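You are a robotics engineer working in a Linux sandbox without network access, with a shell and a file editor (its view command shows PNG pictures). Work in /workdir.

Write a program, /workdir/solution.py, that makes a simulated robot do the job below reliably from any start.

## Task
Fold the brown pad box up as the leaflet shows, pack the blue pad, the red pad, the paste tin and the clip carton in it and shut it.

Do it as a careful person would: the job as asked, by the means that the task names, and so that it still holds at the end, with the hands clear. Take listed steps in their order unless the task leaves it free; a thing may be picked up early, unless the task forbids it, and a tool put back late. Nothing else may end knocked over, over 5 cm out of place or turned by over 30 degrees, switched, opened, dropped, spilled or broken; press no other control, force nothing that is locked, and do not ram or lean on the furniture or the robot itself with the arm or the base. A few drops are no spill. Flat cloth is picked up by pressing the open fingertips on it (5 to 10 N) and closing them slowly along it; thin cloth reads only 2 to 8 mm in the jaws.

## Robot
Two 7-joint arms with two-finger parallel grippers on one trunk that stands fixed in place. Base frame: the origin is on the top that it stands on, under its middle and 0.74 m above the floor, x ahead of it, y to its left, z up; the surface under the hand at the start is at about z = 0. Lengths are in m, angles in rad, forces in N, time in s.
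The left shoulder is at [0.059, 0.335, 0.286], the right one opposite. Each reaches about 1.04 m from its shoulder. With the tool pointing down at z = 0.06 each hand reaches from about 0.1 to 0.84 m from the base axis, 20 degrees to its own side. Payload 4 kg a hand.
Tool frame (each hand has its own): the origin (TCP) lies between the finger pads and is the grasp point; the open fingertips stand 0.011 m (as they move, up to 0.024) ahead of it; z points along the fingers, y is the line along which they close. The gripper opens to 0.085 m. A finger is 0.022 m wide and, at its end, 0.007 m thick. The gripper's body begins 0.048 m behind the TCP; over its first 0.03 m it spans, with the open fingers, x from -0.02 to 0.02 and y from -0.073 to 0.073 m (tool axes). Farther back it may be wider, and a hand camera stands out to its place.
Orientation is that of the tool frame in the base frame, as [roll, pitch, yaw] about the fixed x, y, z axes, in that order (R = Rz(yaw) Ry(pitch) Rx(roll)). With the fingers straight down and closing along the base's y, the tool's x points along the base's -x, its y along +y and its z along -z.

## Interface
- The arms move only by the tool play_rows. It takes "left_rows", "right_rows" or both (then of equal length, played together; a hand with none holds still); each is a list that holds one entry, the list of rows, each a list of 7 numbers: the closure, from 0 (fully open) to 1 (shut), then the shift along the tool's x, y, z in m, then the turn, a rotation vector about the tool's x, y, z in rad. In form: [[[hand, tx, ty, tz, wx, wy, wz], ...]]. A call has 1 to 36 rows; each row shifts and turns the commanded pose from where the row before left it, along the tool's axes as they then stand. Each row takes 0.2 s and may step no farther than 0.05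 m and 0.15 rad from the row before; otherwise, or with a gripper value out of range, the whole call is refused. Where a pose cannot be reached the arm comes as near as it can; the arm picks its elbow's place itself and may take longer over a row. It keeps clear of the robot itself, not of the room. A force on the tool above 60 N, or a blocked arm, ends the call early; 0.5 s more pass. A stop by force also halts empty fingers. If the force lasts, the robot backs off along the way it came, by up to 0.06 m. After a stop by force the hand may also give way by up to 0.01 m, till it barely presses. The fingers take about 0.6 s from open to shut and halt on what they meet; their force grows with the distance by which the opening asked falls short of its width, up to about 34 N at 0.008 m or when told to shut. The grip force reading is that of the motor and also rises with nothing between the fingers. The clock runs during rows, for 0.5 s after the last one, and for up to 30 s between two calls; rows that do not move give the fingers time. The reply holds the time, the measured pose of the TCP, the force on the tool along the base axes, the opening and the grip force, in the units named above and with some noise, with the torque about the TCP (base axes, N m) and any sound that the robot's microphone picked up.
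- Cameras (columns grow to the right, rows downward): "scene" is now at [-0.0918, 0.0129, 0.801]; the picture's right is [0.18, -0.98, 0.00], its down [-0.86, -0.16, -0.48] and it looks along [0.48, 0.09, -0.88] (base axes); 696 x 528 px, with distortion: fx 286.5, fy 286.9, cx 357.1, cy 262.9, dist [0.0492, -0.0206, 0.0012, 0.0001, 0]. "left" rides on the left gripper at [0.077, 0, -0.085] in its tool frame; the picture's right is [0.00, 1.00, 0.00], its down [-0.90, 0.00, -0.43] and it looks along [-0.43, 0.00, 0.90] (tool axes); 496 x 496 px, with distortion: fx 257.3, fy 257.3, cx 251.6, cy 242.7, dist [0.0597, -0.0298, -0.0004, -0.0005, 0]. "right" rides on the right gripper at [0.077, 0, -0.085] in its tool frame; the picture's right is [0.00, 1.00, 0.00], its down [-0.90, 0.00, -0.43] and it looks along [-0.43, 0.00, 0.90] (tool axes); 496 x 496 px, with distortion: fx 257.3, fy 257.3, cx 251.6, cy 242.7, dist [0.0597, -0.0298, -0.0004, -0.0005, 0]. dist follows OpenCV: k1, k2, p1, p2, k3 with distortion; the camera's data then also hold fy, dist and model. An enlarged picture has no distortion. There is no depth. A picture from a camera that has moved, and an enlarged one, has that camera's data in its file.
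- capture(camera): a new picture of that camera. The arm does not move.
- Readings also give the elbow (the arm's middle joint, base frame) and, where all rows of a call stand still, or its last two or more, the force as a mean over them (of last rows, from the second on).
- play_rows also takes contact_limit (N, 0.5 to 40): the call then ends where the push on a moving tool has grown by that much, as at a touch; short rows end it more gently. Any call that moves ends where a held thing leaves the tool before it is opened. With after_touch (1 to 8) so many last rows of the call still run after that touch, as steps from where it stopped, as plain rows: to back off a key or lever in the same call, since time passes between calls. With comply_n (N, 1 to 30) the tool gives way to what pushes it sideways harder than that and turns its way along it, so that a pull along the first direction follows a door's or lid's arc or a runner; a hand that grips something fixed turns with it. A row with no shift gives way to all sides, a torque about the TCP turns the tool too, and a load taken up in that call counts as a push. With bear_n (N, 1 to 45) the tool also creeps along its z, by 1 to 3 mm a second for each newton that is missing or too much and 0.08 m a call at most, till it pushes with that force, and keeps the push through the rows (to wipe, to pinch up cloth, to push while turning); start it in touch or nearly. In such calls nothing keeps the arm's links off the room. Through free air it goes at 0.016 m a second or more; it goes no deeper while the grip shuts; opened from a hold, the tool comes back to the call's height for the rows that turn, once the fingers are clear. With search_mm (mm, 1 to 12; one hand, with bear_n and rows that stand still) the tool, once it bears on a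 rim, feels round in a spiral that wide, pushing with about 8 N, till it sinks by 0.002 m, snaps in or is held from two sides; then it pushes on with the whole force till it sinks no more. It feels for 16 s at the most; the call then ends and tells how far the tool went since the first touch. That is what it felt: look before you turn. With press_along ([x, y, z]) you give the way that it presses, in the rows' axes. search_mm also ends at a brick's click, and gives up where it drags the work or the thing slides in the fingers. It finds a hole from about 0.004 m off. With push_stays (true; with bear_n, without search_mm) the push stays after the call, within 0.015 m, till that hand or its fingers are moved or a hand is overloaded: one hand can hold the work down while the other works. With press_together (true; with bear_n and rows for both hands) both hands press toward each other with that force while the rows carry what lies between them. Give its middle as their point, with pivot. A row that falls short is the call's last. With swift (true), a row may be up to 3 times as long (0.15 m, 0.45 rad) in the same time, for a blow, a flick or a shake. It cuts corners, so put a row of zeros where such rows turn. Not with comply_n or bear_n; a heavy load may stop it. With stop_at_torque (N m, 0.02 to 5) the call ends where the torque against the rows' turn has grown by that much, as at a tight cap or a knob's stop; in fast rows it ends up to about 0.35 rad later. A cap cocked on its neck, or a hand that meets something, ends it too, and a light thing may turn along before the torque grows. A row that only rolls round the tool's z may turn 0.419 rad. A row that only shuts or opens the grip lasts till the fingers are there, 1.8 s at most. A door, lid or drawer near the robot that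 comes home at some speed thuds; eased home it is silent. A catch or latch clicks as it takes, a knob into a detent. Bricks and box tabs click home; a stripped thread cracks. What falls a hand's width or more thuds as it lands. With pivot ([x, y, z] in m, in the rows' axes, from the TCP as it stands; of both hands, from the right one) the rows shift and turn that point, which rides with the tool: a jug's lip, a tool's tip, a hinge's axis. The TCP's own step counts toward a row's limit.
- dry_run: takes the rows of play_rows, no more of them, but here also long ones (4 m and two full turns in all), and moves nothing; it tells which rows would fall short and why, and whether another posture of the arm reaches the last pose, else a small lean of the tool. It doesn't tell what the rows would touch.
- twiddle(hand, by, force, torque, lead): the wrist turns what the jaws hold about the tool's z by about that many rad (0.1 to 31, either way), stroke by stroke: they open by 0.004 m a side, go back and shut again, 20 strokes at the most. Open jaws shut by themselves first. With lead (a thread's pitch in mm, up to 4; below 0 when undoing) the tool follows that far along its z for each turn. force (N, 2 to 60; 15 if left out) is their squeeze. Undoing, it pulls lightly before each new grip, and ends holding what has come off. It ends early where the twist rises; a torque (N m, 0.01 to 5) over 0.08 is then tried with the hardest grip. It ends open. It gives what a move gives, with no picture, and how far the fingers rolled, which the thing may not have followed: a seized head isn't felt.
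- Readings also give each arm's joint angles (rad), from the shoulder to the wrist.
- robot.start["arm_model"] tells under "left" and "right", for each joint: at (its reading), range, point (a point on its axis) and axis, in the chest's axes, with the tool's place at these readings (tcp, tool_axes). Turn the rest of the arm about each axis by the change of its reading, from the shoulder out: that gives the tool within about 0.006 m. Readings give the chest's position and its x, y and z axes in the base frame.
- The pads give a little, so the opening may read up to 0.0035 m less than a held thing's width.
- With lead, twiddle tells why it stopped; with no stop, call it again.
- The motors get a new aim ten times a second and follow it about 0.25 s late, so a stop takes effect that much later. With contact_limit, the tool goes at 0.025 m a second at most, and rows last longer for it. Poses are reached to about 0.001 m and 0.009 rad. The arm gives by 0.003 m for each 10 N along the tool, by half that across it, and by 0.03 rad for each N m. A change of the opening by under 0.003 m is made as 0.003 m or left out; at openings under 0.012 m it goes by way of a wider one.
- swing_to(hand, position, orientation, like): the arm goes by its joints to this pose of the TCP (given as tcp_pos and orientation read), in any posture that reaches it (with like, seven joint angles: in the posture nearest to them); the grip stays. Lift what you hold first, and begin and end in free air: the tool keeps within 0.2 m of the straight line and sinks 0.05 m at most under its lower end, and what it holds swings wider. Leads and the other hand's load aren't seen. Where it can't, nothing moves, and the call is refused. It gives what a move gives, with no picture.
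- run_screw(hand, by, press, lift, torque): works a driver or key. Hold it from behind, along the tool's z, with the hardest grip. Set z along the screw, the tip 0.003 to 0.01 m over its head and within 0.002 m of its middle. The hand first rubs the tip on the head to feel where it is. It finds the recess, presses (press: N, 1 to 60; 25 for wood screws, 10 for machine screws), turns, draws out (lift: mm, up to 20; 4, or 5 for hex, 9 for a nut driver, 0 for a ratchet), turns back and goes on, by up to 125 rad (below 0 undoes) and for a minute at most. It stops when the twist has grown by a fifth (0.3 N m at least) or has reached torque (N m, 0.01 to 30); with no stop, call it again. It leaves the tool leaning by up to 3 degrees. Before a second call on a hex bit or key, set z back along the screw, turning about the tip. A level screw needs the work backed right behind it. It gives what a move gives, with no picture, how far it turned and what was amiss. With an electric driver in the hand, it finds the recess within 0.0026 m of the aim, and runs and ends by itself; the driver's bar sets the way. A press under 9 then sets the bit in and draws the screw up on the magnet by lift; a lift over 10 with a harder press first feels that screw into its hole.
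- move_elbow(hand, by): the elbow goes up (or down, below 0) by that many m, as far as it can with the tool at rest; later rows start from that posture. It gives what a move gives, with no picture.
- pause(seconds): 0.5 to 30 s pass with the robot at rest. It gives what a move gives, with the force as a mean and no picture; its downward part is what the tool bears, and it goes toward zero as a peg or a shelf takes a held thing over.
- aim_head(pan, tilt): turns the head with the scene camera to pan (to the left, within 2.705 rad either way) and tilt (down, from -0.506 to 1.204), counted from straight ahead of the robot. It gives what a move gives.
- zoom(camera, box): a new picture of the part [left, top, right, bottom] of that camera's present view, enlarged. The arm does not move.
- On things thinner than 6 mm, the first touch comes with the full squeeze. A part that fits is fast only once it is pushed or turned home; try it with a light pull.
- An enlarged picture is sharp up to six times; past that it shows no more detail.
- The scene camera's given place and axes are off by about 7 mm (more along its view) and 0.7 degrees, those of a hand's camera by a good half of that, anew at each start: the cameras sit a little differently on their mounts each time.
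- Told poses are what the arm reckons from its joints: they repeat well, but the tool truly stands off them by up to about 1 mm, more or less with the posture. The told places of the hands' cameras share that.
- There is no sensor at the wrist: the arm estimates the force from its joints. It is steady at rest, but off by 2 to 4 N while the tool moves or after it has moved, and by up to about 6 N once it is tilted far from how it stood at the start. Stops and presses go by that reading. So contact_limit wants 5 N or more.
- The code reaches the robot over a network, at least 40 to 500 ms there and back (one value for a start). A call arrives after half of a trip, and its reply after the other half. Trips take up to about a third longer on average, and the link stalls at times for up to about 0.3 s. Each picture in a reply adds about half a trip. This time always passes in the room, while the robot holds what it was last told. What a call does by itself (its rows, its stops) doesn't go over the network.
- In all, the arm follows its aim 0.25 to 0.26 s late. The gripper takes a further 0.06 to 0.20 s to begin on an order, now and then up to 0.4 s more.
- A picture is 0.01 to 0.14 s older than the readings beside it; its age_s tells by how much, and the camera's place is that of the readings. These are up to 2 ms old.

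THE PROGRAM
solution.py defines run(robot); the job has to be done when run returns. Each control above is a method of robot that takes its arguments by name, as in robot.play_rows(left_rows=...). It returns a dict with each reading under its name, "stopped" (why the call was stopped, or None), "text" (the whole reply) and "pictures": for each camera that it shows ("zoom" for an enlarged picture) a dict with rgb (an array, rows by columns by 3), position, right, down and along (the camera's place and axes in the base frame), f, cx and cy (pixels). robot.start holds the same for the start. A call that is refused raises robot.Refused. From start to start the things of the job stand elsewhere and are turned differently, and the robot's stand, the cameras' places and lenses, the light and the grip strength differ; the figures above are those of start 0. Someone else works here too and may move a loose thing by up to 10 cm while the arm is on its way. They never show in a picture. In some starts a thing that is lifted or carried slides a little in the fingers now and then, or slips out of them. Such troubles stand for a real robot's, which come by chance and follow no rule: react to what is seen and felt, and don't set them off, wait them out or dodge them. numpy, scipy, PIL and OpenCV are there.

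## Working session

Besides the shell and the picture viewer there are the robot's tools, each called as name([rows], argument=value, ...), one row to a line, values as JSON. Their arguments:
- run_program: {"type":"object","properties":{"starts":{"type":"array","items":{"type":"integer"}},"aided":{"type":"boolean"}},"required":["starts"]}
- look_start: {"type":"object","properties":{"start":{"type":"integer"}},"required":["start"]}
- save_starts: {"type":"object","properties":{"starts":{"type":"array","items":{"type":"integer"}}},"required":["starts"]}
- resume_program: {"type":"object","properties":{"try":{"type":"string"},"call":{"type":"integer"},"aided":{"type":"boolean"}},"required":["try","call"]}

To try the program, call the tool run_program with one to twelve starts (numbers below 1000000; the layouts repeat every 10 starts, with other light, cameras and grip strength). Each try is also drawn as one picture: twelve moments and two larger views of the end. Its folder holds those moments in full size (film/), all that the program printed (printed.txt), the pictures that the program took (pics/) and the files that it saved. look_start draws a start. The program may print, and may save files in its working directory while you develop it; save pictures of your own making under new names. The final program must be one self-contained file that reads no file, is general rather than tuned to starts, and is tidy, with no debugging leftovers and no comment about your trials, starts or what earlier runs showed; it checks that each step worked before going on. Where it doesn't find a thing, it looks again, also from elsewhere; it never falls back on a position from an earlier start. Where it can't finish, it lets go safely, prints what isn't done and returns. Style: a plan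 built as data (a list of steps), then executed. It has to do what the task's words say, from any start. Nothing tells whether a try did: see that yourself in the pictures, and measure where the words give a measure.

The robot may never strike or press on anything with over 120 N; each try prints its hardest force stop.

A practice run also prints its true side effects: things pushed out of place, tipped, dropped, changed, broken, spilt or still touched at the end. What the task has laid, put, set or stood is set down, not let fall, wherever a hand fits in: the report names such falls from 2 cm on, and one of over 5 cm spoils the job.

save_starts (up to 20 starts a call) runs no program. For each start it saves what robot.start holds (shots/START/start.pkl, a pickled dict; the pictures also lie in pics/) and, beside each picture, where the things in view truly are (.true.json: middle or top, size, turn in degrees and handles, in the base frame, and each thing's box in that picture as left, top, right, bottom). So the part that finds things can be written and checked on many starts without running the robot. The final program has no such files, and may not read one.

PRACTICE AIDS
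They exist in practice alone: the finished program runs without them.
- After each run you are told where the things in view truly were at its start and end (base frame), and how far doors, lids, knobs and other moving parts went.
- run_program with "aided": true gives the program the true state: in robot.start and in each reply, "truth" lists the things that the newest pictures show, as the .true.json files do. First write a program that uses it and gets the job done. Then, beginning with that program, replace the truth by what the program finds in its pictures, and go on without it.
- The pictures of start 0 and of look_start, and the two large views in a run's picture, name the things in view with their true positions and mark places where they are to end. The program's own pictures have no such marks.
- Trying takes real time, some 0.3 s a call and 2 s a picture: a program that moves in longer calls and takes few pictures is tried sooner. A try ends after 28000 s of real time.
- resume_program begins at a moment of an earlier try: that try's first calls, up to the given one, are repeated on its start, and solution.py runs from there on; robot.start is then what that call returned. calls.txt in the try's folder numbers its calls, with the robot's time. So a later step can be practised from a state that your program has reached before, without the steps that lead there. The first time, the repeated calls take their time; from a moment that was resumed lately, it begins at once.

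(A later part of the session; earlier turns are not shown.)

```bash
cd /workdir; cat src/b_arm.py src/c_rig.py
```

```text
# ---------------------------------------------------------------- the robot's shape

FINGER_HALF_WIDTH, FINGER_THICKNESS, SHUT_REACH = 0.011, 0.0065, 0.024
FULL_OPENING = 0.085
Pose = namedtuple("Pose", "at axes opening")

# Capsules (end, end, radius) round the camera mast with its foot, bracket and head.
MAST = [((0, 0, 0.1), (-0.1, 0, 0.75), 0.03), ((0, 0, 0), (0, 0, 0.045), 0.048),
        ((-0.09, 0, 0.085), (0.058, 0, 0.085), 0.022), ((-0.1, -0.03, 0.8), (-0.1, 0.03, 0.8), 0.08)]
MAST = [(np.array(a, float), np.array(b, float), r) for a, b, r in MAST]


def closure(opening):
    return float(np.interp(opening, [0, 0.0211, 0.0419, 0.0643, 0.085], [1, 0.75, 0.5, 0.25, 0]))


def reach(opening):
    """How far the fingertips stand ahead of the TCP."""
    return np.sqrt(0.0572 ** 2 - (opening / 2 - 0.0063) ** 2) - 0.033


def hand_spheres(opening):
    """Centres (tool frame) and radii; the first FINGERTIPS of them may touch the work."""
    w, tip = opening / 2, reach(opening)
    rows = [(0, s * (w + y), tip - z, r) for y, z, r in ((0.002, 0.01, 0.01), (0.005, 0.028, 0.012)) for s in (1, -1)]
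    rows += [(0, s * (w * 0.95 + 0.017), tip - 0.052, 0.017) for s in (1, -1)]
    rows += [(0, s * (w * 0.25 + 0.04), -0.062, 0.022) for s in (1, -1)]
    rows += [(0, 0, -0.07, 0.025), (0, 0, -0.11, 0.04), (0.077, 0, -0.095, 0.025)]
    rows += [(0.055, s * 0.022, -0.165, 0.028) for s in (1, -1)]
    rows += [(0, 0, z, 0.045) for z in (-0.16, -0.21, -0.26, -0.31)]
    rows = np.array(rows)
    return rows[:, :3], rows[:, 3]


FINGERTIPS = 4
LINK_RADII = np.array([0.052] * 7 + [0.047] * 4)


def about(axis, angles):
    """Rotations about one axis by many angles."""
    k = np.cross(np.eye(3), axis)
    angles = angles[..., None, None]
    return np.eye(3) + np.sin(angles) * k + (1 - np.cos(angles)) * (k @ k)


class Arm:
    """Kinematics of one arm, for many postures at once."""

    def __init__(self, model, chest):
        self.readings = np.array(model["at"])
        self.axes = unit(model["axis"])
        self.points = np.array(model["point"]) + chest
        self.tcp = np.array(model["tcp"]) + chest
        self.tool = Rotation.from_matrix(np.array(model["tool_axes"]).T).as_matrix()
        self.low, self.high = np.array(model["range"]).T
        tcp, self.upright_tool, points, axes = self.forward(np.zeros(7))
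        self.signs = np.sign(axes[:, 1] + axes[:, 2])
        self.shoulder = np.array([points[0, 0], points[0, 1], points[1, 2]])
        self.upper, self.fore, self.hand = np.diff([points[1, 2], points[3, 2], points[5, 2], tcp[2]])
        self.column = (self.shoulder * [1, 1, 0], self.shoulder, 0.07)

    def forward(self, joints):
        rotation, shift = np.eye(3), np.zeros(joints.shape[:-1] + (3,))
        points, axes = [], []
        for j in range(7):
            points.append(rotation @ self.points[j] + shift)
            axes.append(rotation @ self.axes[j] + 0 * shift)
            rotation = rotation @ about(self.axes[j], joints[..., j] - self.readings[j])
            shift = points[-1] - rotation @ self.points[j]
        return rotation @ self.tcp + shift, rotation @ self.tool, np.stack(points, -2), np.stack(axes, -2)

    def elbow(self, wrist, swivel):
        """The elbow's place, swung out of the upright plane, and the room left in its bend."""
        span = norm(wrist - self.shoulder, axis=-1, keepdims=True)
        along = (wrist - self.shoulder) / span
        across = unit(np.cross(along, UP))
        cosine = (span ** 2 - self.upper ** 2 - self.fore ** 2) / (2 * self.upper * self.fore)
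        bend = np.arccos(np.clip(cosine[..., 0], -1, 1))
        ahead = (span ** 2 + self.upper ** 2 - self.fore ** 2) / (2 * span)
        aside = np.sqrt(np.maximum(self.upper ** 2 - ahead ** 2, 1e-6))
        out = np.cross(across, along) * np.cos(swivel) + across * np.sin(swivel)
        return self.shoulder + along * ahead + out * aside, np.minimum(bend - 0.4, self.high[3] - bend)

    def inverse(self, elbow, wrist, axes):
        """Joint angles for both ways of bending the wrist, stacked on a new first axis."""
        upper, fore = unit(elbow - self.shoulder), unit(wrist - elbow)
        hinge = unit(np.cross(upper, fore))
        q1 = np.arctan2(upper[..., 1], upper[..., 0])
        q2 = np.arccos(np.clip(upper[..., 2], -1, 1))
        side = np.stack([-np.sin(q1), np.cos(q1), 0 * q1], -1)
        q3 = np.arctan2((np.cross(side, hinge) * upper).sum(-1), (side * hinge).sum(-1))
        q4 = np.arccos(np.clip((upper * fore).sum(-1), -1, 1))
        rest = np.stack([np.cross(hinge, fore), hinge, fore], -2) @ axes @ self.upright_tool.T
        q5 = np.arctan2(rest[..., 1, 2], rest[..., 0, 2])
        q6 = np.arccos(np.clip(rest[..., 2, 2], -1, 1))
        q7 = np.arctan2(rest[..., 2, 1], -rest[..., 2, 0])
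        both = [np.stack([q1, q2, q3, q4, q5 + flip, q6 * np.cos(flip), q7 + flip], -1) for flip in (0, np.pi)]
        return wrap(np.array(both) * self.signs)

    def links(self, elbow, wrist):
        """Sphere centres along the upper arm and the forearm."""
        upper = [self.shoulder + (elbow - self.shoulder) * f for f in np.linspace(0.2, 1, 7)]
        fore = [elbow + (wrist - elbow) * f for f in (0.2, 0.4, 0.6, 0.8)]
        return np.stack(upper + fore, -2)

    def spheres(self, joints, opening):
        tcp, axes, points, _ = self.forward(joints)
        offsets, radii = hand_spheres(opening)
        hand = tcp[..., None, :] + offsets @ np.swapaxes(axes, -1, -2)
        links = self.links(points[..., 3, :], points[..., 5, :])
        return np.concatenate([hand, links], -2), np.concatenate([radii, LINK_RADII])


# ---------------------------------------------------------------- choosing how to do a stroke

SWIVELS = rad(np.array([0, -20, 20, -40, 40, -60, 60, -80, 80]))
HOVER = 0.1
ENOUGH = 0.025
Way = namedtuple("Way", "hand option cost joints centres radii")


class Option(namedtuple("Option", "keys cost detail")):
    """One way of placing a hand for a stroke: its key poses, a penalty, and what is needed to make it."""


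def hovering(pose, height=HOVER):
    """The pose raised so that the fingertips are at least that high."""
    tip = pose.at[2] + pose.axes[2, 2] * reach(pose.opening) - abs(pose.axes[2, 1]) * pose.opening / 2
    return pose._replace(at=pose.at + UP * max(height - tip, 0.0))


def tightness(clearance):
    return np.where(clearance < 0, np.inf, 3 * np.maximum(1 - clearance / ENOUGH, 0) ** 2)


def to_capsules(centres, radii, capsules):
    return np.min([(to_segment(centres, a, b) - radii).min(-1) - r for a, b, r in capsules], 0)


def ways(arms, hand, options, obstacles, now=None, keep=2):
    """The options that this hand can carry out, with postures, the best first.

    obstacles holds, for each key pose, the points that the hand must keep off and whether its tips may touch them.
    """
    arm = arms[hand]
    fixed = MAST + [arms[OTHER[hand]].column]
    at = np.array([[key.at for key in option.keys] for option in options])
    axes = np.array([[key.axes for key in option.keys] for option in options])
    shapes = [hand_spheres(key.opening) for key in options[0].keys]
    radii = shapes[0][1]
    centres = at[:, :, None] + np.array([shape[0] for shape in shapes]) @ np.swapaxes(axes, -1, -2)
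    wrist = at - axes[..., 2] * arm.hand
    clear = to_capsules(centres, radii, fixed + [arm.column]).min(1)
    clear = np.minimum(clear, (centres[..., 2] - radii)[..., FINGERTIPS:].min((1, 2)))
    alive = np.flatnonzero((clear > 0) & (arm.elbow(wrist, 0.0)[1].min(1) > 0.04))
    for k, (points, touching) in enumerate(obstacles):
        first = FINGERTIPS if touching else 0
        room = gap(centres[alive, k, first:], radii[first:], points, 0.002)
        clear[alive] = np.minimum(clear[alive], room * 2)
    alive = alive[clear[alive] > 0]
    if not len(alive):
        return []
    wrist, axes = wrist[alive, None], axes[alive, None]
    elbow, _ = arm.elbow(wrist, SWIVELS[:, None, None])
    links = arm.links(elbow, wrist)
    room = np.minimum(to_capsules(links, LINK_RADII, fixed).min(-1), links[..., 2].min((-1, -2)) - 0.12)
    joints = arm.inverse(elbow, wrist, axes)
    joints[..., 1:, :] = joints[..., :1, :] + np.cumsum(wrap(np.diff(joints, axis=-2)), -2)
    margin = np.minimum(joints - arm.low, arm.high - joints).min((-1, -2))
    cost = (np.array([options[i].cost for i in alive])[:, None] + tightness(np.minimum(clear[alive, None], room))
            + 0.3 * np.abs(SWIVELS) + np.where(margin < 0.04, np.inf, 1.5 * np.maximum(1 - margin / 0.3, 0) ** 2)
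            + np.abs(np.diff(joints, axis=-2)).max((-1, -2), initial=0.8) - 0.8)
    if now is not None:
        cost = cost + 0.12 * np.abs(joints[..., 0, :] - now).max(-1)
    found = []
    for n, i in enumerate(alive):
        best = cost[:, n].min(0)
        for s in np.argsort(best)[:keep]:
            if np.isfinite(best[s]):
                body = np.concatenate([centres[i], links[n, s]], -2)
                start = joints[cost[:, n, s].argmin(), n, s, 0]
                found.append(Way(hand, options[i], best[s], start, body, np.concatenate([radii, LINK_RADII])))
    return sorted(found, key=lambda way: way.cost)


def pairs(workers, helpers, mismatch, count=1, limit=60):
    """The cheapest (cost, worker, helper) in which the two arms keep clear of each other."""
    found = []
    if not helpers:
        return found
    bodies = np.array([helper.centres[-1] for helper in helpers])
    costs = np.array([helper.cost for helper in helpers])
    spots = np.array([helper.option.detail[1] for helper in helpers])
    for worker in workers[:limit // 3] + workers[limit // 3::max(1, 3 * len(workers) // (2 * limit))]:
        if len(found) >= count and worker.cost + costs.min() >= found[count - 1][0]:
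            break
        swept = worker.centres.reshape(-1, 3)
        room = gap(bodies, helpers[0].radii, swept, np.resize(worker.radii, len(swept)))
        total = costs + tightness(room - 0.01) + mismatch(worker.option.detail[1], spots)
        best = total.argmin()
        if np.isfinite(total[best]):
            found = sorted(found + [(worker.cost + total[best], worker, helpers[best])], key=lambda pair: pair[0])
    return found[:count]


# ---------------------------------------------------------------- moving the arms

class Rig:
    """The robot, with the poses that its hands were last told to take."""

    def __init__(self, robot):
        self.robot = robot
        self.reading = robot.start
        chest = np.array(robot.start["chest position"])
        self.arms = {hand: Arm(robot.start["arm_model"][hand], chest) for hand in HANDS}
        self.aim = {hand: self.measured(hand) for hand in HANDS}
        self.random = np.random.default_rng(0)

    def call(self, control, **arguments):
        reply = getattr(self.robot, control)(**arguments)
        if "left_tcp_pos" in reply:
            self.reading = reply
        return reply

    def measured(self, hand):
        axes = Rotation.from_euler("xyz", self.reading[hand + "_orientation"]).as_matrix()
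        opening = float(np.clip(self.reading[hand + "_gripper_width"], 0, FULL_OPENING))
        return Pose(np.array(self.reading[hand + "_tcp_pos"], float), axes, opening * (opening > 0.002))

    def force(self, hand):
        return np.array(self.reading[hand + "_contact_force"], float)

    def joints(self, hand):
        return np.array(self.reading[hand + "_joint angles"], float)

    def body(self, hand):
        return self.arms[hand].spheres(self.joints(hand), self.aim[hand].opening)

    def lag(self, hand):
        """How far the hand stands from where it was sent."""
        return self.measured(hand).at - self.aim[hand].at

    @staticmethod
    def between(start, poses, step):
        """The poses with others put in, so that each is one row from the one before."""
        path = []
        for pose in poses:
            spin = Rotation.from_matrix(start.axes.T @ pose.axes).as_rotvec()
            count = max(1, int(np.ceil(max(norm(pose.at - start.at) / step, norm(spin) / 0.14))))
            for f in np.arange(1, count + 1) / count:
                path.append(Pose(start.at + (pose.at - start.at) * f,
                                 start.axes @ Rotation.from_rotvec(spin * f).as_matrix(),
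                                 start.opening + (pose.opening - start.opening) * f))
            start = pose
        return path

    @staticmethod
    def rows(start, path):
        return [[[closure(b.opening), *map(float, (b.at - a.at) @ a.axes),
                  *map(float, Rotation.from_matrix(a.axes.T @ b.axes).as_rotvec())]
                 for a, b in zip([start] + path, path)]]

    def play(self, poses, step=0.04, **options):
        """Take each hand through its poses; tells whether that ran to its end."""
        paths = {hand: self.between(self.aim[hand], list(poses[hand]), step) for hand in poses}
        length = max(map(len, paths.values()))
        for first in range(0, length, 36):
            parts = {hand: (path + path[-1:] * length)[first:min(first + 36, length)] for hand, path in paths.items()}
            rows = {hand + "_rows": self.rows(self.aim[hand], part) for hand, part in parts.items()}
            stopped = self.call("play_rows", **rows, **options)["stopped"]
            for hand, part in parts.items():
                self.aim[hand] = self.measured(hand)._replace(opening=part[-1].opening) if stopped else part[-1]
            if stopped:
                return False
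        return True

    def move(self, hand, *poses, **options):
        return self.play({hand: poses}, **options)

    def shift(self, hand, by, **options):
        return self.move(hand, self.aim[hand]._replace(at=self.aim[hand].at + by), **options)

    def grip(self, hand, opening):
        if abs(opening - self.aim[hand].opening) > 0.001:
            self.move(hand, self.aim[hand]._replace(opening=opening))

    def reaches(self, hand, poses):
        """Whether the arm can follow these poses from the posture that it has."""
        reply = self.robot.dry_run(**{hand + "_rows": self.rows(self.aim[hand], list(poses))})
        return "fall short" not in reply["text"]

    def rise(self, hand):
        pose = hovering(self.aim[hand])
        if pose.at[2] > self.aim[hand].at[2] + 0.005:
            self.move(hand, pose)

    def clearance(self, hand, joints, obstacles):
        """The room round an arm that travels through these postures."""
        arm, other = self.arms[hand], self.arms[OTHER[hand]]
        centres, radii = arm.spheres(joints, self.aim[hand].opening)
        n = len(radii) - len(LINK_RADII)
        upper = np.stack([centres[..., n, :], centres[..., n + 2, :], centres[..., n + 4, :]], -2)
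        folded = norm(centres[..., :n, None, :] - upper[..., None, :, :], axis=-1).min(-1) - radii[:n] - LINK_RADII[0]
        return np.min([to_capsules(centres, radii, MAST + [other.column]),
                       to_capsules(centres[..., :n, :], radii[:n], [arm.column]), folded.min(-1),
                       gap(centres, radii, *self.body(OTHER[hand])), (centres[..., 2] - radii).min(-1) - 0.05,
                       gap(centres[..., :n, :], radii[:n], obstacles[obstacles[:, 2] > 0.045], 0.005)], 0)

    def route(self, hand, goal, obstacles):
        """Postures to pass through on a clear way to the goal, or None."""
        arm, start = self.arms[hand], self.joints(hand)
        at_start, at_goal = self.clearance(hand, np.array([start, goal]), obstacles)
        if at_goal < -0.012:
            return None
        for stops, count, scatter in ((0, 1, 0), (1, 60, 0.25), (1, 150, 0.5), (2, 200, 0.4), (2, 400, 0.7)):
            mix = np.sort(self.random.uniform(0, 1, (count, stops, 7)), 1)
            vias = start + (goal - start) * mix + self.random.normal(0, scatter, mix.shape) * [1, .6, 1, .6, 1, 1, 1]
            vias = np.clip(vias - [0, scatter / 2, 0, 0, 0, 0, 0], arm.low + 0.1, arm.high - 0.1)
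            corners = np.concatenate([np.tile(start, (count, 1, 1)), vias, np.tile(goal, (count, 1, 1))], 1)
            legs = np.diff(corners, axis=1)
            good = np.arange(count)
            for samples in (4, 24):
                joints = corners[good, :-1, None] + legs[good, :, None] * np.linspace(0, 1, samples + 2)[1:-1, None]
                wanted = np.minimum(at_start + 0.04 * np.abs(joints - start).max(-1),
                                    at_goal + 0.04 * np.abs(joints - goal).max(-1))
                room = self.clearance(hand, joints, obstacles) - np.minimum(wanted, 0.025) + 0.006
                good = good[room.min((1, 2)) > 0]
                if not len(good):
                    break
            else:
                return corners[good[norm(legs[good], axis=-1).sum(1).argmin()], 1:]
        return None

    def swing(self, hand, goal, pose=None, halvings=3):
        """Go straight by the joints, in hops short enough for swing_to to take the same way."""
        arm, start = self.arms[hand], self.joints(hand)
        tcp, axes, _, _ = arm.forward(np.linspace(start, goal, 12))
        direct = to_segment(tcp, tcp[0], tcp[-1] + 1e-6).max() < 0.14 and tcp[:, 2].min() > tcp[[0, -1], 2].min() - 0.03
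        if direct or not halvings:
            end = pose or Pose(tcp[-1], axes[-1], 0)
            try:
                reply = self.call("swing_to", hand=hand, position=end.at.tolist(), like=goal.tolist(),
                                  orientation=Rotation.from_matrix(end.axes).as_euler("xyz").tolist())
            except self.robot.Refused:
                print('    room', self.clearance(hand, np.array([start, goal]), np.zeros((0, 3))), start, goal)  #D
                if not halvings:
                    return False
            else:
                end = self.measured(hand) if reply["stopped"] else end
                self.aim[hand] = end._replace(opening=self.aim[hand].opening)
                return not reply["stopped"]
        return self.swing(hand, (start + goal) / 2, None, halvings - 1) and self.swing(hand, goal, pose, halvings - 1)

    def travel(self, hand, pose, joints, obstacles):
        """Bring a hand through free air to a pose, in the posture given."""
        self.rise(hand)
        if np.abs(joints - self.joints(hand)).max() < 0.03:
            return self.move(hand, pose._replace(opening=self.aim[hand].opening))
        route = self.route(hand, joints, obstacles)
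        return (route is not None and all(self.swing(hand, via) for via in route[:-1])
                and self.swing(hand, route[-1], pose))

    def park(self, hand, obstacles):
        """Take a hand up and out to its own side."""
        shoulder = self.arms[hand].shoulder
        at = shoulder + [0.36, 0.16 * np.sign(shoulder[1]), 0.0]
        options = [Option([Pose(at, tool_axes(-UP, level(a)), 0.0)], 0, None) for a in np.arange(8) * np.pi / 4]
        return any(self.travel(hand, way.option.keys[0], way.joints, obstacles)
                   for way in ways(self.arms, hand, options, [], self.joints(hand))[:3])

    def take_places(self, wanted, obstacles):
        """Bring each hand over the start of its way, in an order that keeps them apart."""
        waiting = list(wanted)
        for attempt in range(3):
            for way in waiting + waiting[:1]:
                if any(way is other for other in waiting) and self.travel(way.hand, way.option.keys[0], way.joints, obstacles):
                    waiting = [other for other in waiting if other is not way]
            if not waiting:
                return True
            blocker = OTHER[waiting[attempt % len(waiting)].hand]
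            self.park(blocker, obstacles)
            waiting += [way for way in wanted if way.hand == blocker and all(way is not other for other in waiting)]
        return False

    def bear(self, hand, push):
        """Lower a hand that stands just over the work till it presses with about that force."""
        idle = self.force(hand)[2]
        depth = 0.004 + push / 5000
        for _ in range(5):
            self.shift(hand, -UP * depth, step=0.004)
            missing = push - (self.force(hand)[2] - idle)
            if missing < 0.2 * push:
                return True
            depth = min(missing / 2600, 0.006)
        return False
```

```bash
cd /workdir; cat src/d_strokes.py src/x_dev.py src/e_job.py src/m1.py src/m2.py
```

```text
# ---------------------------------------------------------------- strokes of the fingers

def half_span(axes, way):
    """How far the tip of the shut fingers extends from its middle along a direction."""
    return FINGER_HALF_WIDTH * abs(axes[:, 0] @ way) + FINGER_THICKNESS * abs(axes[:, 1] @ way)


def stylus(point, axes, *normals):
    """Shut fingers whose tip rests against the planes through a point that have these normals."""
    middle = point + sum(normal * half_span(axes, normal) for normal in normals)
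    return Pose(middle - axes[:, 2] * SHUT_REACH, axes, 0.0)


def free_leans(leans, count=8, cameras=4):
    """(penalty, orientation) for fingers that may lean and face any way."""
    for lean in leans:
        for toward in np.arange(count if lean else 1) * 2 * np.pi / count:
            for camera in np.arange(cameras) * 2 * np.pi / cameras:
                yield (lean / 40) ** 2, leaning(level(toward), lean, level(toward + camera))


def square_leans(out, sideways, outward, cameras=(0, 1, 2, 3)):
    """(penalty, orientation) for fingers that keep one face square to a level direction."""
    along = np.cross(UP, out)
    for side, radial, camera in itertools.product(sideways, outward, cameras):
        axes = turn(out, rad(side)) @ leaning(out, radial, turn(UP, camera * np.pi / 2) @ out)
        yield (side / 40) ** 2 + (radial / 20) ** 2, axes


class Stroke:
    """Something that one hand does to the box. Its options are given in the box's own frame."""

    moving = ()   # the panels that it moves
    result = {}   # the folds that it leaves
    holds = ()    # (v, u) spots where the other hand may hold the box down meanwhile

    def choices(self):
        """(penalty, orientation, place) for each way of doing it."""
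        raise NotImplementedError

    def keys(self, box, axes, place):
        """The poses that stand for the whole stroke."""
        raise NotImplementedError

    def stages(self):
        """The folds at each key pose."""
        raise NotImplementedError

    def twist(self, place, spots):
        """A penalty for each spot, by how readily the box would turn when held there."""
        return norm(spots, axis=1) * 3

    def options(self, box):
        heading = box.frame()[0]
        found = []
        for penalty, axes, place in self.choices():
            keys = self.keys(box, heading @ axes, place)
            found.append(Option([hovering(keys[0])] + keys, penalty, (axes, place)))
        return found

    def obstacles(self, box, things):
        stages = [box] + [box.folded(stage) for stage in self.stages()]
        return [(np.vstack([stage.standing(self.moving), things]), k > 0) for k, stage in enumerate(stages)]

    def swept(self, box):
        return np.vstack([box.folded(stage).standing() for stage in [{}] + self.stages()])


class Hold(Stroke):
    """Shut fingers that press the box on the bench."""

    def __init__(self, spots, swept):
        self.spots, self.around = spots, swept

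    def choices(self):
        return [(penalty, axes, spot) for penalty, axes in free_leans((0, 15, 28, 40)) for spot in self.spots]

    def keys(self, box, axes, place):
        return [stylus(box.at(*place, CARD), axes, UP)]

    def obstacles(self, box, things):
        return [(np.vstack([box.standing(), things]), False), (np.vstack([self.around, things]), False)]


def grid(vs, us):
    return list(itertools.product(vs, us))


BASE_SPOTS = grid((-0.04, 0, 0.035), (-0.07, -0.035, 0, 0.035, 0.07))
LID_SPOTS = grid((-0.125, -0.165), (-0.09, -0.06, -0.02, 0.02, 0.06, 0.09))
SIDEWAYS = (0, 15, -15, 28, -28, 40, -40)


class Crease(Stroke):
    """Take a flat flap up by its edge and fold it past upright, so that it keeps a set."""

    def __init__(self, flap, length, places, over, holds, carried=()):
        self.flap, self.length, self.places, self.over, self.holds = flap, length, places, over, holds
        self.moving = (flap, *carried)
        self.outside = 0.008
        self.result = {flap: 0.6 * (over - 19)}

    def choices(self):
        out = np.array([*PANELS[self.flap].out, 0.0])
        return [(penalty + 0.3 * (camera % 2), axes, place) for camera in range(4) for place in self.places
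                for penalty, axes in square_leans(out, SIDEWAYS, (0, -10), [camera])]

    def twist(self, place, spots):
        panel = PANELS[self.flap]
        return (((spots - panel.hinge) @ [-panel.out[1], panel.out[0]] - place) / 0.055) ** 2

    def line(self, box, place):
        """A point under the hinge and the direction from it to the flap's edge."""
        panel = PANELS[self.flap]
        out = box.way(*panel.out)
        return box.at(*panel.hinge) + np.cross(UP, out) * place, out

    def tip(self, box, axes, place, s, z):
        hinge, out = self.line(box, place)
        return stylus(hinge + out * s + UP * z, axes, out, UP)

    @staticmethod
    def under(radius, degrees):
        """(s, z) of a point on the flap's outer face."""
        c, s = np.cos(rad(degrees)), np.sin(rad(degrees))
        return radius * c + CARD / 2 * s, CARD / 2 + radius * s - CARD / 2 * c

    def lifting(self, overlap):
        """The tip pushes on the edge and takes it up by friction."""
        return [np.subtract(self.under(self.length - overlap, a), (0, 0.001 - 0.3 * overlap * np.sin(rad(a))))
                for a in range(5, 71, 5)]

    def folding(self):
        """The tip comes again from below the raised edge and pushes the flap over."""
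        depth = self.length * np.sin(rad(22)) - 0.004
        path = [(self.length + self.outside - 0.004, z) for z in (self.lifting(0.006)[-1][1], 0.003)]
        path += [np.subtract(self.under(self.length - 0.003, a), (0, depth)) for a in range(22, 60, 7)]
        return path + [self.under(0.6 * self.length, a) for a in np.linspace(80, self.over, 9)]

    def leaving(self):
        return [self.under(0.6 * self.length, a) for a in np.linspace(self.over, 85, 4)] + [(0.03, 0.7 * self.length)]

    def keys(self, box, axes, place):
        spots = [(self.length + self.outside, 0), self.under(0.7 * self.length, 60), self.folding()[-1]]
        return [self.tip(box, axes, place, *spot) for spot in spots]

    def stages(self):
        return [{}, {self.flap: 60}, {self.flap: self.over}]


class Lift(Crease):
    """Only take the edge up, far enough for a finger to get under it later."""

    def folding(self):
        return [(self.length + self.outside - 0.004, self.lifting(0.006)[-1][1])]

    def leaving(self):
        return self.folding()

    def keys(self, box, axes, place):
        return [self.tip(box, axes, place, *spot) for spot in ((self.length + self.outside, 0), self.lifting(0.006)[-1])]

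    def stages(self):
        return [{}, {self.flap: 60}]


class Ear(Stroke):
    """Sweep an ear round its hinge, well past square."""

    holds = BASE_SPOTS
    over = 150

    def __init__(self, ear):
        self.ear = ear
        self.moving = (ear,)
        self.result = {ear: 78}

    def choices(self):
        return [(penalty, axes, None) for penalty, axes in free_leans((0, 12, 24, 34))]

    def against(self, box, axes, degrees, off=0.0):
        panel = PANELS[self.ear]
        box = box.folded({self.ear: degrees})
        spot = box.at(panel.hinge[0] + 0.03 * panel.out[0], np.sign(panel.hinge[1]) * 0.1575, 0, self.ear)
        normal, down, depth = box.way(0, 0, -1, self.ear), axes[:, 2], 0.017
        across = normal - down * (normal @ down)
        beside = (half_span(axes, normal) + depth * max(-normal @ down, 0) + off) / (across @ across)
        return stylus(spot + across * beside + down * depth, axes)

    def keys(self, box, axes, place):
        return [self.against(box, axes, 0, 0.012)] + [self.against(box, axes, a) for a in (80, self.over)]

    def stages(self):
        return [{}, {self.ear: 80}, {self.ear: self.over}]


def straddle(box, axes, place, v, z, opening):
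    """Fingers with the back of the inner one's tip at (v, z), its pad facing the front wall."""
    front = axes[:, 1] * np.sign(axes[:, 1] @ box.way(1, 0))
    tip = box.at(v, place, z + FINGER_HALF_WIDTH * abs(axes[2, 0]))
    return Pose(tip + front * (FINGER_THICKNESS + opening / 2) - axes[:, 2] * reach(opening), axes, opening)


class Roll(Stroke):
    """One finger rolls the inner wall over the ears and down; the other then pinches the double wall home."""

    moving = ("front", "rim", "inner")
    holds = grid((-0.045, -0.02), (-0.085, -0.06, -0.03, 0, 0.03, 0.06, 0.085))
    result = dict.fromkeys(moving + ("left side", "right side", "left front ear", "right front ear"), 90)
    over = [(0.163, 0.003), (0.147, 0.003), (0.142, 0.015), (0.129, 0.04), (0.106, 0.062), (0.082, 0.073),
            (0.057, 0.074), (0.042, 0.068), (0.036, 0.058), (0.035, 0.048)]

    def choices(self):
        return [(penalty + abs(place), axes, place) for place in (0, 0.03, -0.03)
                for penalty, axes in square_leans(np.array([1.0, 0, 0]), SIDEWAYS[:5], (0, 10), (1, 3))]

    def keys(self, box, axes, place):
        spots = [(*self.over[0], 0), (*self.over[6], 0), (0.035, 0.04, 0.06), (0.055, 0.018, 0.01)]
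        return [straddle(box, axes, place, *spot) for spot in spots]

    def stages(self):
        return [{}, {"front": 90, "rim": 25, "inner": 25}, {"front": 90, "rim": 90}, self.result]


np.set_printoptions(precision=3, suppress=True, linewidth=170)
import time
NAMES = {'front': 'front wall', 'rim': 'wall top', 'inner': 'inner wall', 'back': 'back wall', 'lid': 'lid', 'tuck': 'lid flap'}
for a_, b_ in (('left', 'right'), ('right', 'left')):
    NAMES.update({a_ + ' side': b_ + ' side', a_ + ' front ear': b_ + ' front ear', a_ + ' back ear': b_ + ' back ear', a_ + ' wing': b_ + ' lid wing'})
TRUTH = {}
class Spy:
    def __init__(s, robot):
        s._r = robot; s.Refused = robot.Refused; s.start = dict(robot.start); s.calls = 0; s.t = robot.start['t']
        if 'arm_model' not in s.start: s.start['arm_model'] = MODEL; s.start['chest position'] = [0, 0, 0.2858]
        s.note(s.start)
    def note(s, r):
        for t in r.get('truth', []) or []: TRUTH[t['name'].replace('brown pad box ', '')] = t
        if r.get('stopped'): print('   STOP', r['stopped'])
        if 't' in r: s.t = r['t']
        if 'ound' in r.get('text', '') and 'sound' in r.get('text', '').lower():
            print('   ', [l for l in r['text'].split('\n') if 'sound' in l.lower()])
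        return r
    def __getattr__(s, k):
        f = getattr(s._r, k)
        def g(**kw):
            s.calls += 1
            try: r = s.note(f(**kw))
            except s.Refused as e: print('   refused', k, e); raise
            if k == 'swing_to':
                d = np.abs(np.array(r[kw['hand'] + '_joint angles']) - kw['like']).max()
                if d > 0.15: print('   swing off like by %.2f' % d, np.array(r[kw['hand'] + '_joint angles']), np.array(kw['like']))
            if k == 'dry_run' and 'fall short' in r['text']: print('   dry', r['text'][:260])
            return r
        return g
def true_box():
    t = TRUTH['brown pad box']; a = rad(t['yaw'] - 90)
    if 'left side' in TRUTH and 'right side' in TRUTH:
        l, r = np.array(TRUTH['right side']['pivot']), np.array(TRUTH['left side']['pivot'])
        b = np.arctan2(l[1] - r[1], l[0] - r[0]) - np.pi / 2
        if abs(wrap(2 * (b - a))) < rad(3): a = b
    return Box([*t['centre'][:2], a], {k: TRUTH[n]['now'] for k, n in NAMES.items() if n in TRUTH})
def true_things():
    out = [np.zeros((0, 3))]
    for k in ('blue pad', 'red pad', 'paste tin', 'clip carton', 'pad kit board'):
        if k in TRUTH:
            t = TRUTH[k]; w, h = np.array(t['size'][:2]) / 2
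            p = fill([(-w, -h), (w, -h), (w, h), (-w, h)], 0.025)
            out.append(np.column_stack([p, np.full(len(p), t['size'][2] / 2)]) @ turn(UP, rad(t['yaw'])).T + t['centre'])
    return np.vstack(out)
SHORT = {'front': 'F', 'rim': 'R', 'inner': 'I', 'back': 'B', 'lid': 'L', 'tuck': 'T', 'left side': 'lS', 'right side': 'rS', 'left front ear': 'lfe', 'right front ear': 'rfe', 'left back ear': 'lbe', 'right back ear': 'rbe', 'left wing': 'lW', 'right wing': 'rW'}
def show(rig, hand, what):
    b = true_box(); R = b.frame()[0]
    print('  %-7s' % what, ' '.join('%s%.0f' % (s, b.folds[k]) for k, s in SHORT.items() if abs(b.folds[k]) > 2), '| lag', np.round(rig.lag(hand) @ R * 1e3).astype(int), 'F', np.round(rig.force(hand) @ R).astype(int),
          'w%.0f' % (rig.measured(hand).opening * 1e3), '| %.3f %.3f %.0f t%s' % (*b.place[:2], np.rad2deg(b.place[2]), TRUTH['brown pad box']['tilt']), '#%d %.0fs' % (rig.robot.calls, rig.robot.t))
class Job:
    def __init__(self, robot):
        self.rig = Rig(robot)
        self.holder = None
        self.look()

    def look(self):
        self.box, self.things = true_box(), true_things()

    def plan(self, stroke, box, count=1):
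        rig, found = self.rig, []
        options, obstacles = stroke.options(box), stroke.obstacles(box, self.things)
        workers = {hand: ways(rig.arms, hand, options, obstacles, rig.joints(hand)) for hand in HANDS}
        if not any(workers.values()):
            return []
        hold = Hold(stroke.holds, stroke.swept(box))
        options, obstacles = hold.options(box), hold.obstacles(box, self.things)
        for hand in HANDS:
            if workers[hand]:
                helpers = ways(rig.arms, OTHER[hand], options, obstacles, rig.joints(OTHER[hand]))
                found += pairs(workers[hand], helpers[:300] + helpers[300::max(1, len(helpers) // 300)], stroke.twist, count)
        return sorted(found, key=lambda pair: pair[0])[:count]

    def begin(self, stroke):
        rig = self.rig
        t0 = time.time()
        found = self.plan(stroke, self.box, 4)
        print(type(stroke).__name__, stroke.moving[0], 'plan %.1fs' % (time.time() - t0), ['%.1f' % f[0] for f in found])
        for cost, worker, helper in found:
            print('  ', *['%s z%s x%s %s c%.1f' % (w.hand, w.option.detail[0][:, 2].round(2), w.option.detail[0][:, 0].round(1), w.option.detail[1], w.cost) for w in (worker, helper)])
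            for hand in HANDS:
                rig.rise(hand)
            if not rig.take_places([helper, worker], np.vstack([self.box.standing(), self.things])):
                print('   no way'); continue
            rig.play({w.hand: [w.option.keys[0]] for w in (worker, helper)})
            if rig.reaches(helper.hand, helper.option.keys[1:]) and rig.reaches(worker.hand, worker.option.keys[1:]):
                self.look()
                pose = Hold.keys(None, self.box, self.box.frame()[0] @ helper.option.detail[0], helper.option.detail[1])[0]
                rig.move(helper.hand, pose._replace(at=pose.at + UP * 0.012), pose._replace(at=pose.at + UP * 0.002))
                rig.bear(helper.hand, stroke.push); show(rig, helper.hand, 'held')
                return worker.hand, self.box.frame()[0] @ worker.option.detail[0], worker.option.detail[1]
        raise Failed("no way")

    def crease(self, stroke):
        rig = self.rig
        stroke.push = 35
        hand, axes, place = self.begin(stroke)
        box, length = self.box, stroke.length
        out = stroke.line(box, place)[1]
        def tips(spots): return [stroke.tip(box, axes, place, s + extra, z) for s, z in spots]
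        extra = 0
        rig.move(hand, *tips([(length + stroke.outside, 0.014), (length + stroke.outside, 0.003), (length + 0.008, 0.002), (length + 0.006, -0.0005), (length, -0.0005), (length - 0.006, -0.0005), (length - 0.006, -0.0005)]))
        show(rig, hand, 'touch')
        extra = rig.lag(hand) @ out - 0.006
        rig.move(hand, *tips(stroke.lifting(0.0075))); show(rig, hand, 'lifted')
        rig.move(hand, *tips(stroke.folding()[:2])); show(rig, hand, 'free')
        if len(stroke.folding()) > 2:
            rig.move(hand, *tips(stroke.folding()[2:])); show(rig, hand, 'over')
        rig.move(hand, *tips(stroke.leaving())); rig.rise(hand); show(rig, hand, 'rest')
        self.look()

    def ear(self, stroke):
        rig = self.rig
        stroke.push = 28
        hand, axes, place = self.begin(stroke)
        box = self.box
        rig.move(hand, stroke.against(box, axes, 0, 0.012), *[stroke.against(box, axes, a) for a in np.linspace(0, stroke.over, 13)]); show(rig, hand, 'over')
        rig.move(hand, *[stroke.against(box, axes, a) for a in (125, 100, 75)], stroke.against(box, axes, 70, 0.004)); rig.rise(hand); show(rig, hand, 'rest')
        self.look()

    def roll(self, stroke):
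        rig = self.rig
        stroke.push = 35
        hand, axes, place = self.begin(stroke)
        box = self.box
        for spot in stroke.over:
            rig.move(hand, straddle(box, axes, place, *spot, 0), step=0.006); show(rig, hand, str(spot))
        rig.move(hand, straddle(box, axes, place, 0.035, 0.048, 0.016), straddle(box, axes, place, 0.035, 0.048, 0.016), *[straddle(box, axes, place, 0.035, 0.048, w) for w in np.arange(0.02, 0.056, 0.004)]); show(rig, hand, 'opened')
        for v, z, w in ((0.035, 0.04, 0.052), (0.035, 0.034, 0.052), (0.035, 0.034, 0.036), (0.035, 0.03, 0.025), (0.04, 0.024, 0.02), (0.045, 0.02, 0.015)):
            rig.move(hand, *[straddle(box, axes, place, v, z, w)] * 2, step=0.004); show(rig, hand, str((v, z, w)))
        rig.move(hand, straddle(box, axes, place, 0.0498, 0.018, 0.0095)._replace(opening=0)); rig.move(hand, rig.aim[hand]); show(rig, hand, 'shut')
        rig.grip(hand, 0.035); show(rig, hand, 'open'); rig.rise(hand); show(rig, hand, 'rest')
        self.look()


def run(robot):
    robot = Spy(robot); robot.capture(camera='scene')
    job = Job(robot)
    for s in ('left', 'right'):
        job.crease(Crease(s + ' side', 0.042, (0, 0.04, -0.04), 128, BASE_SPOTS, (s + ' front ear', s + ' back ear')))
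    for s in ('left front', 'left back', 'right front', 'right back'):
        job.ear(Ear(s + ' ear'))
    job.crease(FrontWall())
    job.roll(Roll())
    for h in HANDS: job.rig.park(h, job.box.standing())
def run(robot):
    robot = Spy(robot); robot.capture(camera='scene'); robot.capture(camera='left'); robot.capture(camera='right')
    job = Job(robot)
    job.crease(Lift("rim", 0.047, (0, 0.03, -0.03), 55, BASE_SPOTS, ("front", "inner")))
    job.roll(Roll())
    for h in HANDS: job.rig.park(h, job.box.standing())
    robot.zoom(camera='scene', box=[310,200,460,340])
```

```bash
cd /workdir; ls start0 start0/pics runs/024_start0 runs/024_start0/pics | head -60; cat runs/024_start0/printed.txt; cat dev/vis.py; cat dev/fake.py; cat dev/mont.py
```

```text
runs/024_start0:
calls.txt
film
film.png
pics
printed.txt
solution.py

runs/024_start0/pics:
108_scene.json
108_scene.png
109_left.json
109_left.png
110_right.json
110_right.png
173_zoom.json
173_zoom.png

start0:
pics

start0/pics:
000_left.json
000_left.png
000_right.json
000_right.png
000_scene.json
000_scene.png
Lift rim plan 1.0s ['0.1', '0.1', '0.1', '0.2']
   left z[ 0.  0. -1.] x[1. 0. 0.] 0 c0.1 right z[ 0.  0. -1.] x[0. 1. 0.] (-0.04, 0) c0.0
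  held    lS56 rS55 lfe67 rfe72 lbe66 rbe69 | lag [ 0  0 14] F [-4 -9 32] w0 | 0.313 -0.007 -12 t0 #15 157s
  touch   lS56 rS55 lfe67 rfe72 lbe66 rbe69 | lag [6 0 2] F [ 8 -1 -1] w0 | 0.313 -0.007 -12 t0 #16 160s
  lifted  R11 lS56 rS55 lfe67 rfe72 lbe66 rbe69 | lag [0 1 0] F [ 1  1 -1] w0 | 0.312 -0.007 -12 t0 #17 163s
  free    R11 lS56 rS55 lfe67 rfe72 lbe66 rbe69 | lag [0 0 0] F [0 0 0] w0 | 0.312 -0.007 -12 t0 #18 164s
  rest    R11 lS56 rS55 lfe67 rfe72 lbe66 rbe69 | lag [0 0 0] F [1 0 1] w0 | 0.312 -0.007 -12 t0 #20 166s
Roll front plan 1.4s ['0.5', '0.5', '0.6', '0.6']
   right z[ 0.  0. -1.] x[0. 1. 0.] 0.03 c0.1 left z[ 0.26 -0.   -0.97] x[-0. -1. -0.] (-0.045, -0.03) c0.2
  held    R11 lS56 rS55 lfe67 rfe72 lbe66 rbe69 | lag [ 0  0 12] F [-6  4 29] w0 | 0.312 -0.007 -12 t0 #31 187s
  (0.163, 0.003) R11 lS56 rS55 lfe67 rfe72 lbe66 rbe69 | lag [0 1 0] F [0 0 0] w0 | 0.313 -0.007 -12 t0 #32 191s
  (0.147, 0.003) R15 lS56 rS55 lfe67 rfe72 lbe66 rbe69 | lag [11  1  5] F [15 -1  4] w0 | 0.312 -0.007 -12 t0 #33 192s
  (0.142, 0.015) R26 I7 lS56 rS55 lfe67 rfe72 lbe66 rbe69 | lag [10  1  5] F [12  1  3] w0 | 0.312 -0.007 -12 t0 #34 194s
  (0.129, 0.04) R12 lS56 rS55 lfe67 rfe72 lbe66 rbe69 | lag [0 0 0] F [ 0 -1 -1] w0 | 0.312 -0.007 -12 t0 #35 195s
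  (0.106, 0.062) R12 lS56 rS55 lfe67 rfe71 lbe66 rbe69 | lag [0 1 0] F [ 0 -1  0] w0 | 0.312 -0.007 -12 t0 #36 197s
  (0.082, 0.073) R12 lS56 rS55 lfe67 rfe71 lbe66 rbe69 | lag [1 1 1] F [ 0  0 -1] w0 | 0.312 -0.007 -12 t0 #37 199s
  (0.057, 0.074) R12 lS56 rS55 lfe67 rfe71 lbe66 rbe69 | lag [0 0 0] F [ 0  0 -1] w0 | 0.312 -0.007 -12 t0 #38 201s
  (0.042, 0.068) R12 lS56 rS55 lfe67 rfe71 lbe66 rbe69 | lag [0 0 0] F [-1  0 -1] w0 | 0.312 -0.007 -12 t0 #39 202s
  (0.036, 0.058) R12 lS56 rS55 lfe67 rfe71 lbe66 rbe69 | lag [1 0 1] F [ 1 -1  1] w0 | 0.312 -0.007 -12 t0 #40 203s
  (0.035, 0.048) R12 lS56 rS55 lfe67 rfe71 lbe66 rbe69 | lag [0 1 0] F [-1  0  0] w0 | 0.312 -0.007 -12 t0 #41 204s
  opened  R12 lS56 rS55 lfe67 rfe71 lbe66 rbe69 | lag [0 1 0] F [ 0 -1 -1] w52 | 0.312 -0.007 -12 t0 #42 207s
  (0.035, 0.04, 0.052) R12 lS56 rS55 lfe67 rfe71 lbe66 rbe69 | lag [1 0 0] F [ 0 -1  0] w52 | 0.312 -0.007 -12 t0 #43 208s
  (0.035, 0.034, 0.052) R12 lS56 rS55 lfe67 rfe71 lbe66 rbe69 | lag [0 0 0] F [0 0 0] w52 | 0.312 -0.007 -12 t0 #44 210s
  (0.035, 0.034, 0.036) R12 lS56 rS55 lfe67 rfe71 lbe66 rbe69 | lag [0 0 1] F [ 1 -1 -1] w37 | 0.312 -0.007 -12 t0 #45 211s
  (0.035, 0.03, 0.025) R12 lS56 rS55 lfe67 rfe71 lbe66 rbe69 | lag [1 1 0] F [1 0 0] w26 | 0.312 -0.007 -12 t0 #46 213s
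  (0.04, 0.024, 0.02) R12 lS56 rS55 lfe67 rfe71 lbe66 rbe69 | lag [1 1 0] F [0 0 0] w20 | 0.312 -0.007 -12 t0 #47 214s
  (0.045, 0.02, 0.015) R12 lS56 rS55 lfe67 rfe71 lbe66 rbe69 | lag [0 1 0] F [ 0 -1  1] w15 | 0.312 -0.007 -12 t0 #48 216s
  shut    R12 lS56 rS55 lfe67 rfe71 lbe66 rbe69 | lag [0 0 0] F [-1 -1  0] w0 | 0.312 -0.007 -12 t0 #50 218s
  open    R12 lS56 rS55 lfe67 rfe71 lbe66 rbe69 | lag [0 0 0] F [-1 -1  0] w36 | 0.312 -0.007 -12 t0 #51 220s
  rest    R12 lS56 rS55 lfe67 rfe71 lbe66 rbe69 | lag [0 1 1] F [ 1  0 -1] w36 | 0.312 -0.007 -12 t0 #52 221s
import json, cv2, numpy as np
def load(path):
    d=json.load(open(path.replace('.png','.json'))); d={k:(np.array(v) if isinstance(v,list) else v) for k,v in d.items()}
    d['rgb']=cv2.imread(path)[:,:,::-1].copy(); return d
def project(pic,P):
    P=np.asarray(P,float)-pic['position']; z=P@pic['along']; x=(P@pic['right'])/z; y=(P@pic['down'])/z
    if pic.get('dist') is not None:
        k1,k2,p1,p2,k3=pic['dist']; r=x*x+y*y; s=1+k1*r+k2*r*r+k3*r**3
        x,y=x*s+2*p1*x*y+p2*(r+2*x*x), y*s+p1*(r+2*y*y)+2*p2*x*y
    return np.stack([pic['f']*x+pic['cx'],pic.get('fy',pic['f'])*y+pic['cy']],-1)
def ray(pic,uv):
    K=np.array([[pic['f'],0,pic['cx']],[0,pic.get('fy',pic['f']),pic['cy']],[0,0,1]])
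    n=cv2.undistortPoints(np.array(uv,float).reshape(-1,1,2),K,pic.get('dist')).reshape(-1,2)
    d=n[:,:1]*pic['right']+n[:,1:]*pic['down']+pic['along']; return d/np.linalg.norm(d,axis=1,keepdims=True)
def ortho(pic,o,ex,ey,xr,yr,res):
    xs=np.arange(xr[0],xr[1],res); ys=np.arange(yr[0],yr[1],res); X,Y=np.meshgrid(xs,ys)
    P=np.asarray(o)+X[...,None]*ex+Y[...,None]*ey; uv=project(pic,P).astype(np.float32)
    return cv2.remap(pic['rgb'],uv[...,0],uv[...,1],cv2.INTER_CUBIC)
"""kinematic stand-in for offline checks"""
import pickle, json, sys, importlib.util, numpy as np
from scipy.spatial.transform import Rotation
def load():
    spec=importlib.util.spec_from_file_location('sol','/workdir/solution.py'); m=importlib.util.module_from_spec(spec); spec.loader.exec_module(m); return m
def start(n):
    s=pickle.load(open(f'/workdir/shots/{n}/start.pkl','rb')); T={}
    for c in ('left','right','scene'):
        for t in json.load(open(f'/workdir/shots/{n}/pics/000_{c}.true.json'))['things']: T[t['name']]=t
    s['truth']=list(T.values()); return s
class Fake:
    class Refused(Exception): pass
    def __init__(s,n): s.start=start(n)
import sys, cv2, numpy as np
# usage: mont.py out cols scale files...
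out=sys.argv[1]; cols=int(sys.argv[2]); sc=float(sys.argv[3]); fs=sys.argv[4:]
ims=[]
for f in fs:
    im=cv2.imread(f); im=cv2.resize(im,None,fx=sc,fy=sc,interpolation=cv2.INTER_AREA if sc<1 else cv2.INTER_CUBIC)
    cv2.putText(im,f.split('/')[-1][:-4],(3,14),0,0.45,(0,255,255),1); ims.append(im)
H=max(i.shape[0] for i in ims); W=max(i.shape[1] for i in ims)
rows=(len(ims)+cols-1)//cols
M=np.zeros((rows*H,cols*W,3),np.uint8)
for k,i in enumerate(ims): M[k//cols*H:k//cols*H+i.shape[0],k%cols*W:k%cols*W+i.shape[1]]=i
cv2.imwrite(out,M)
```

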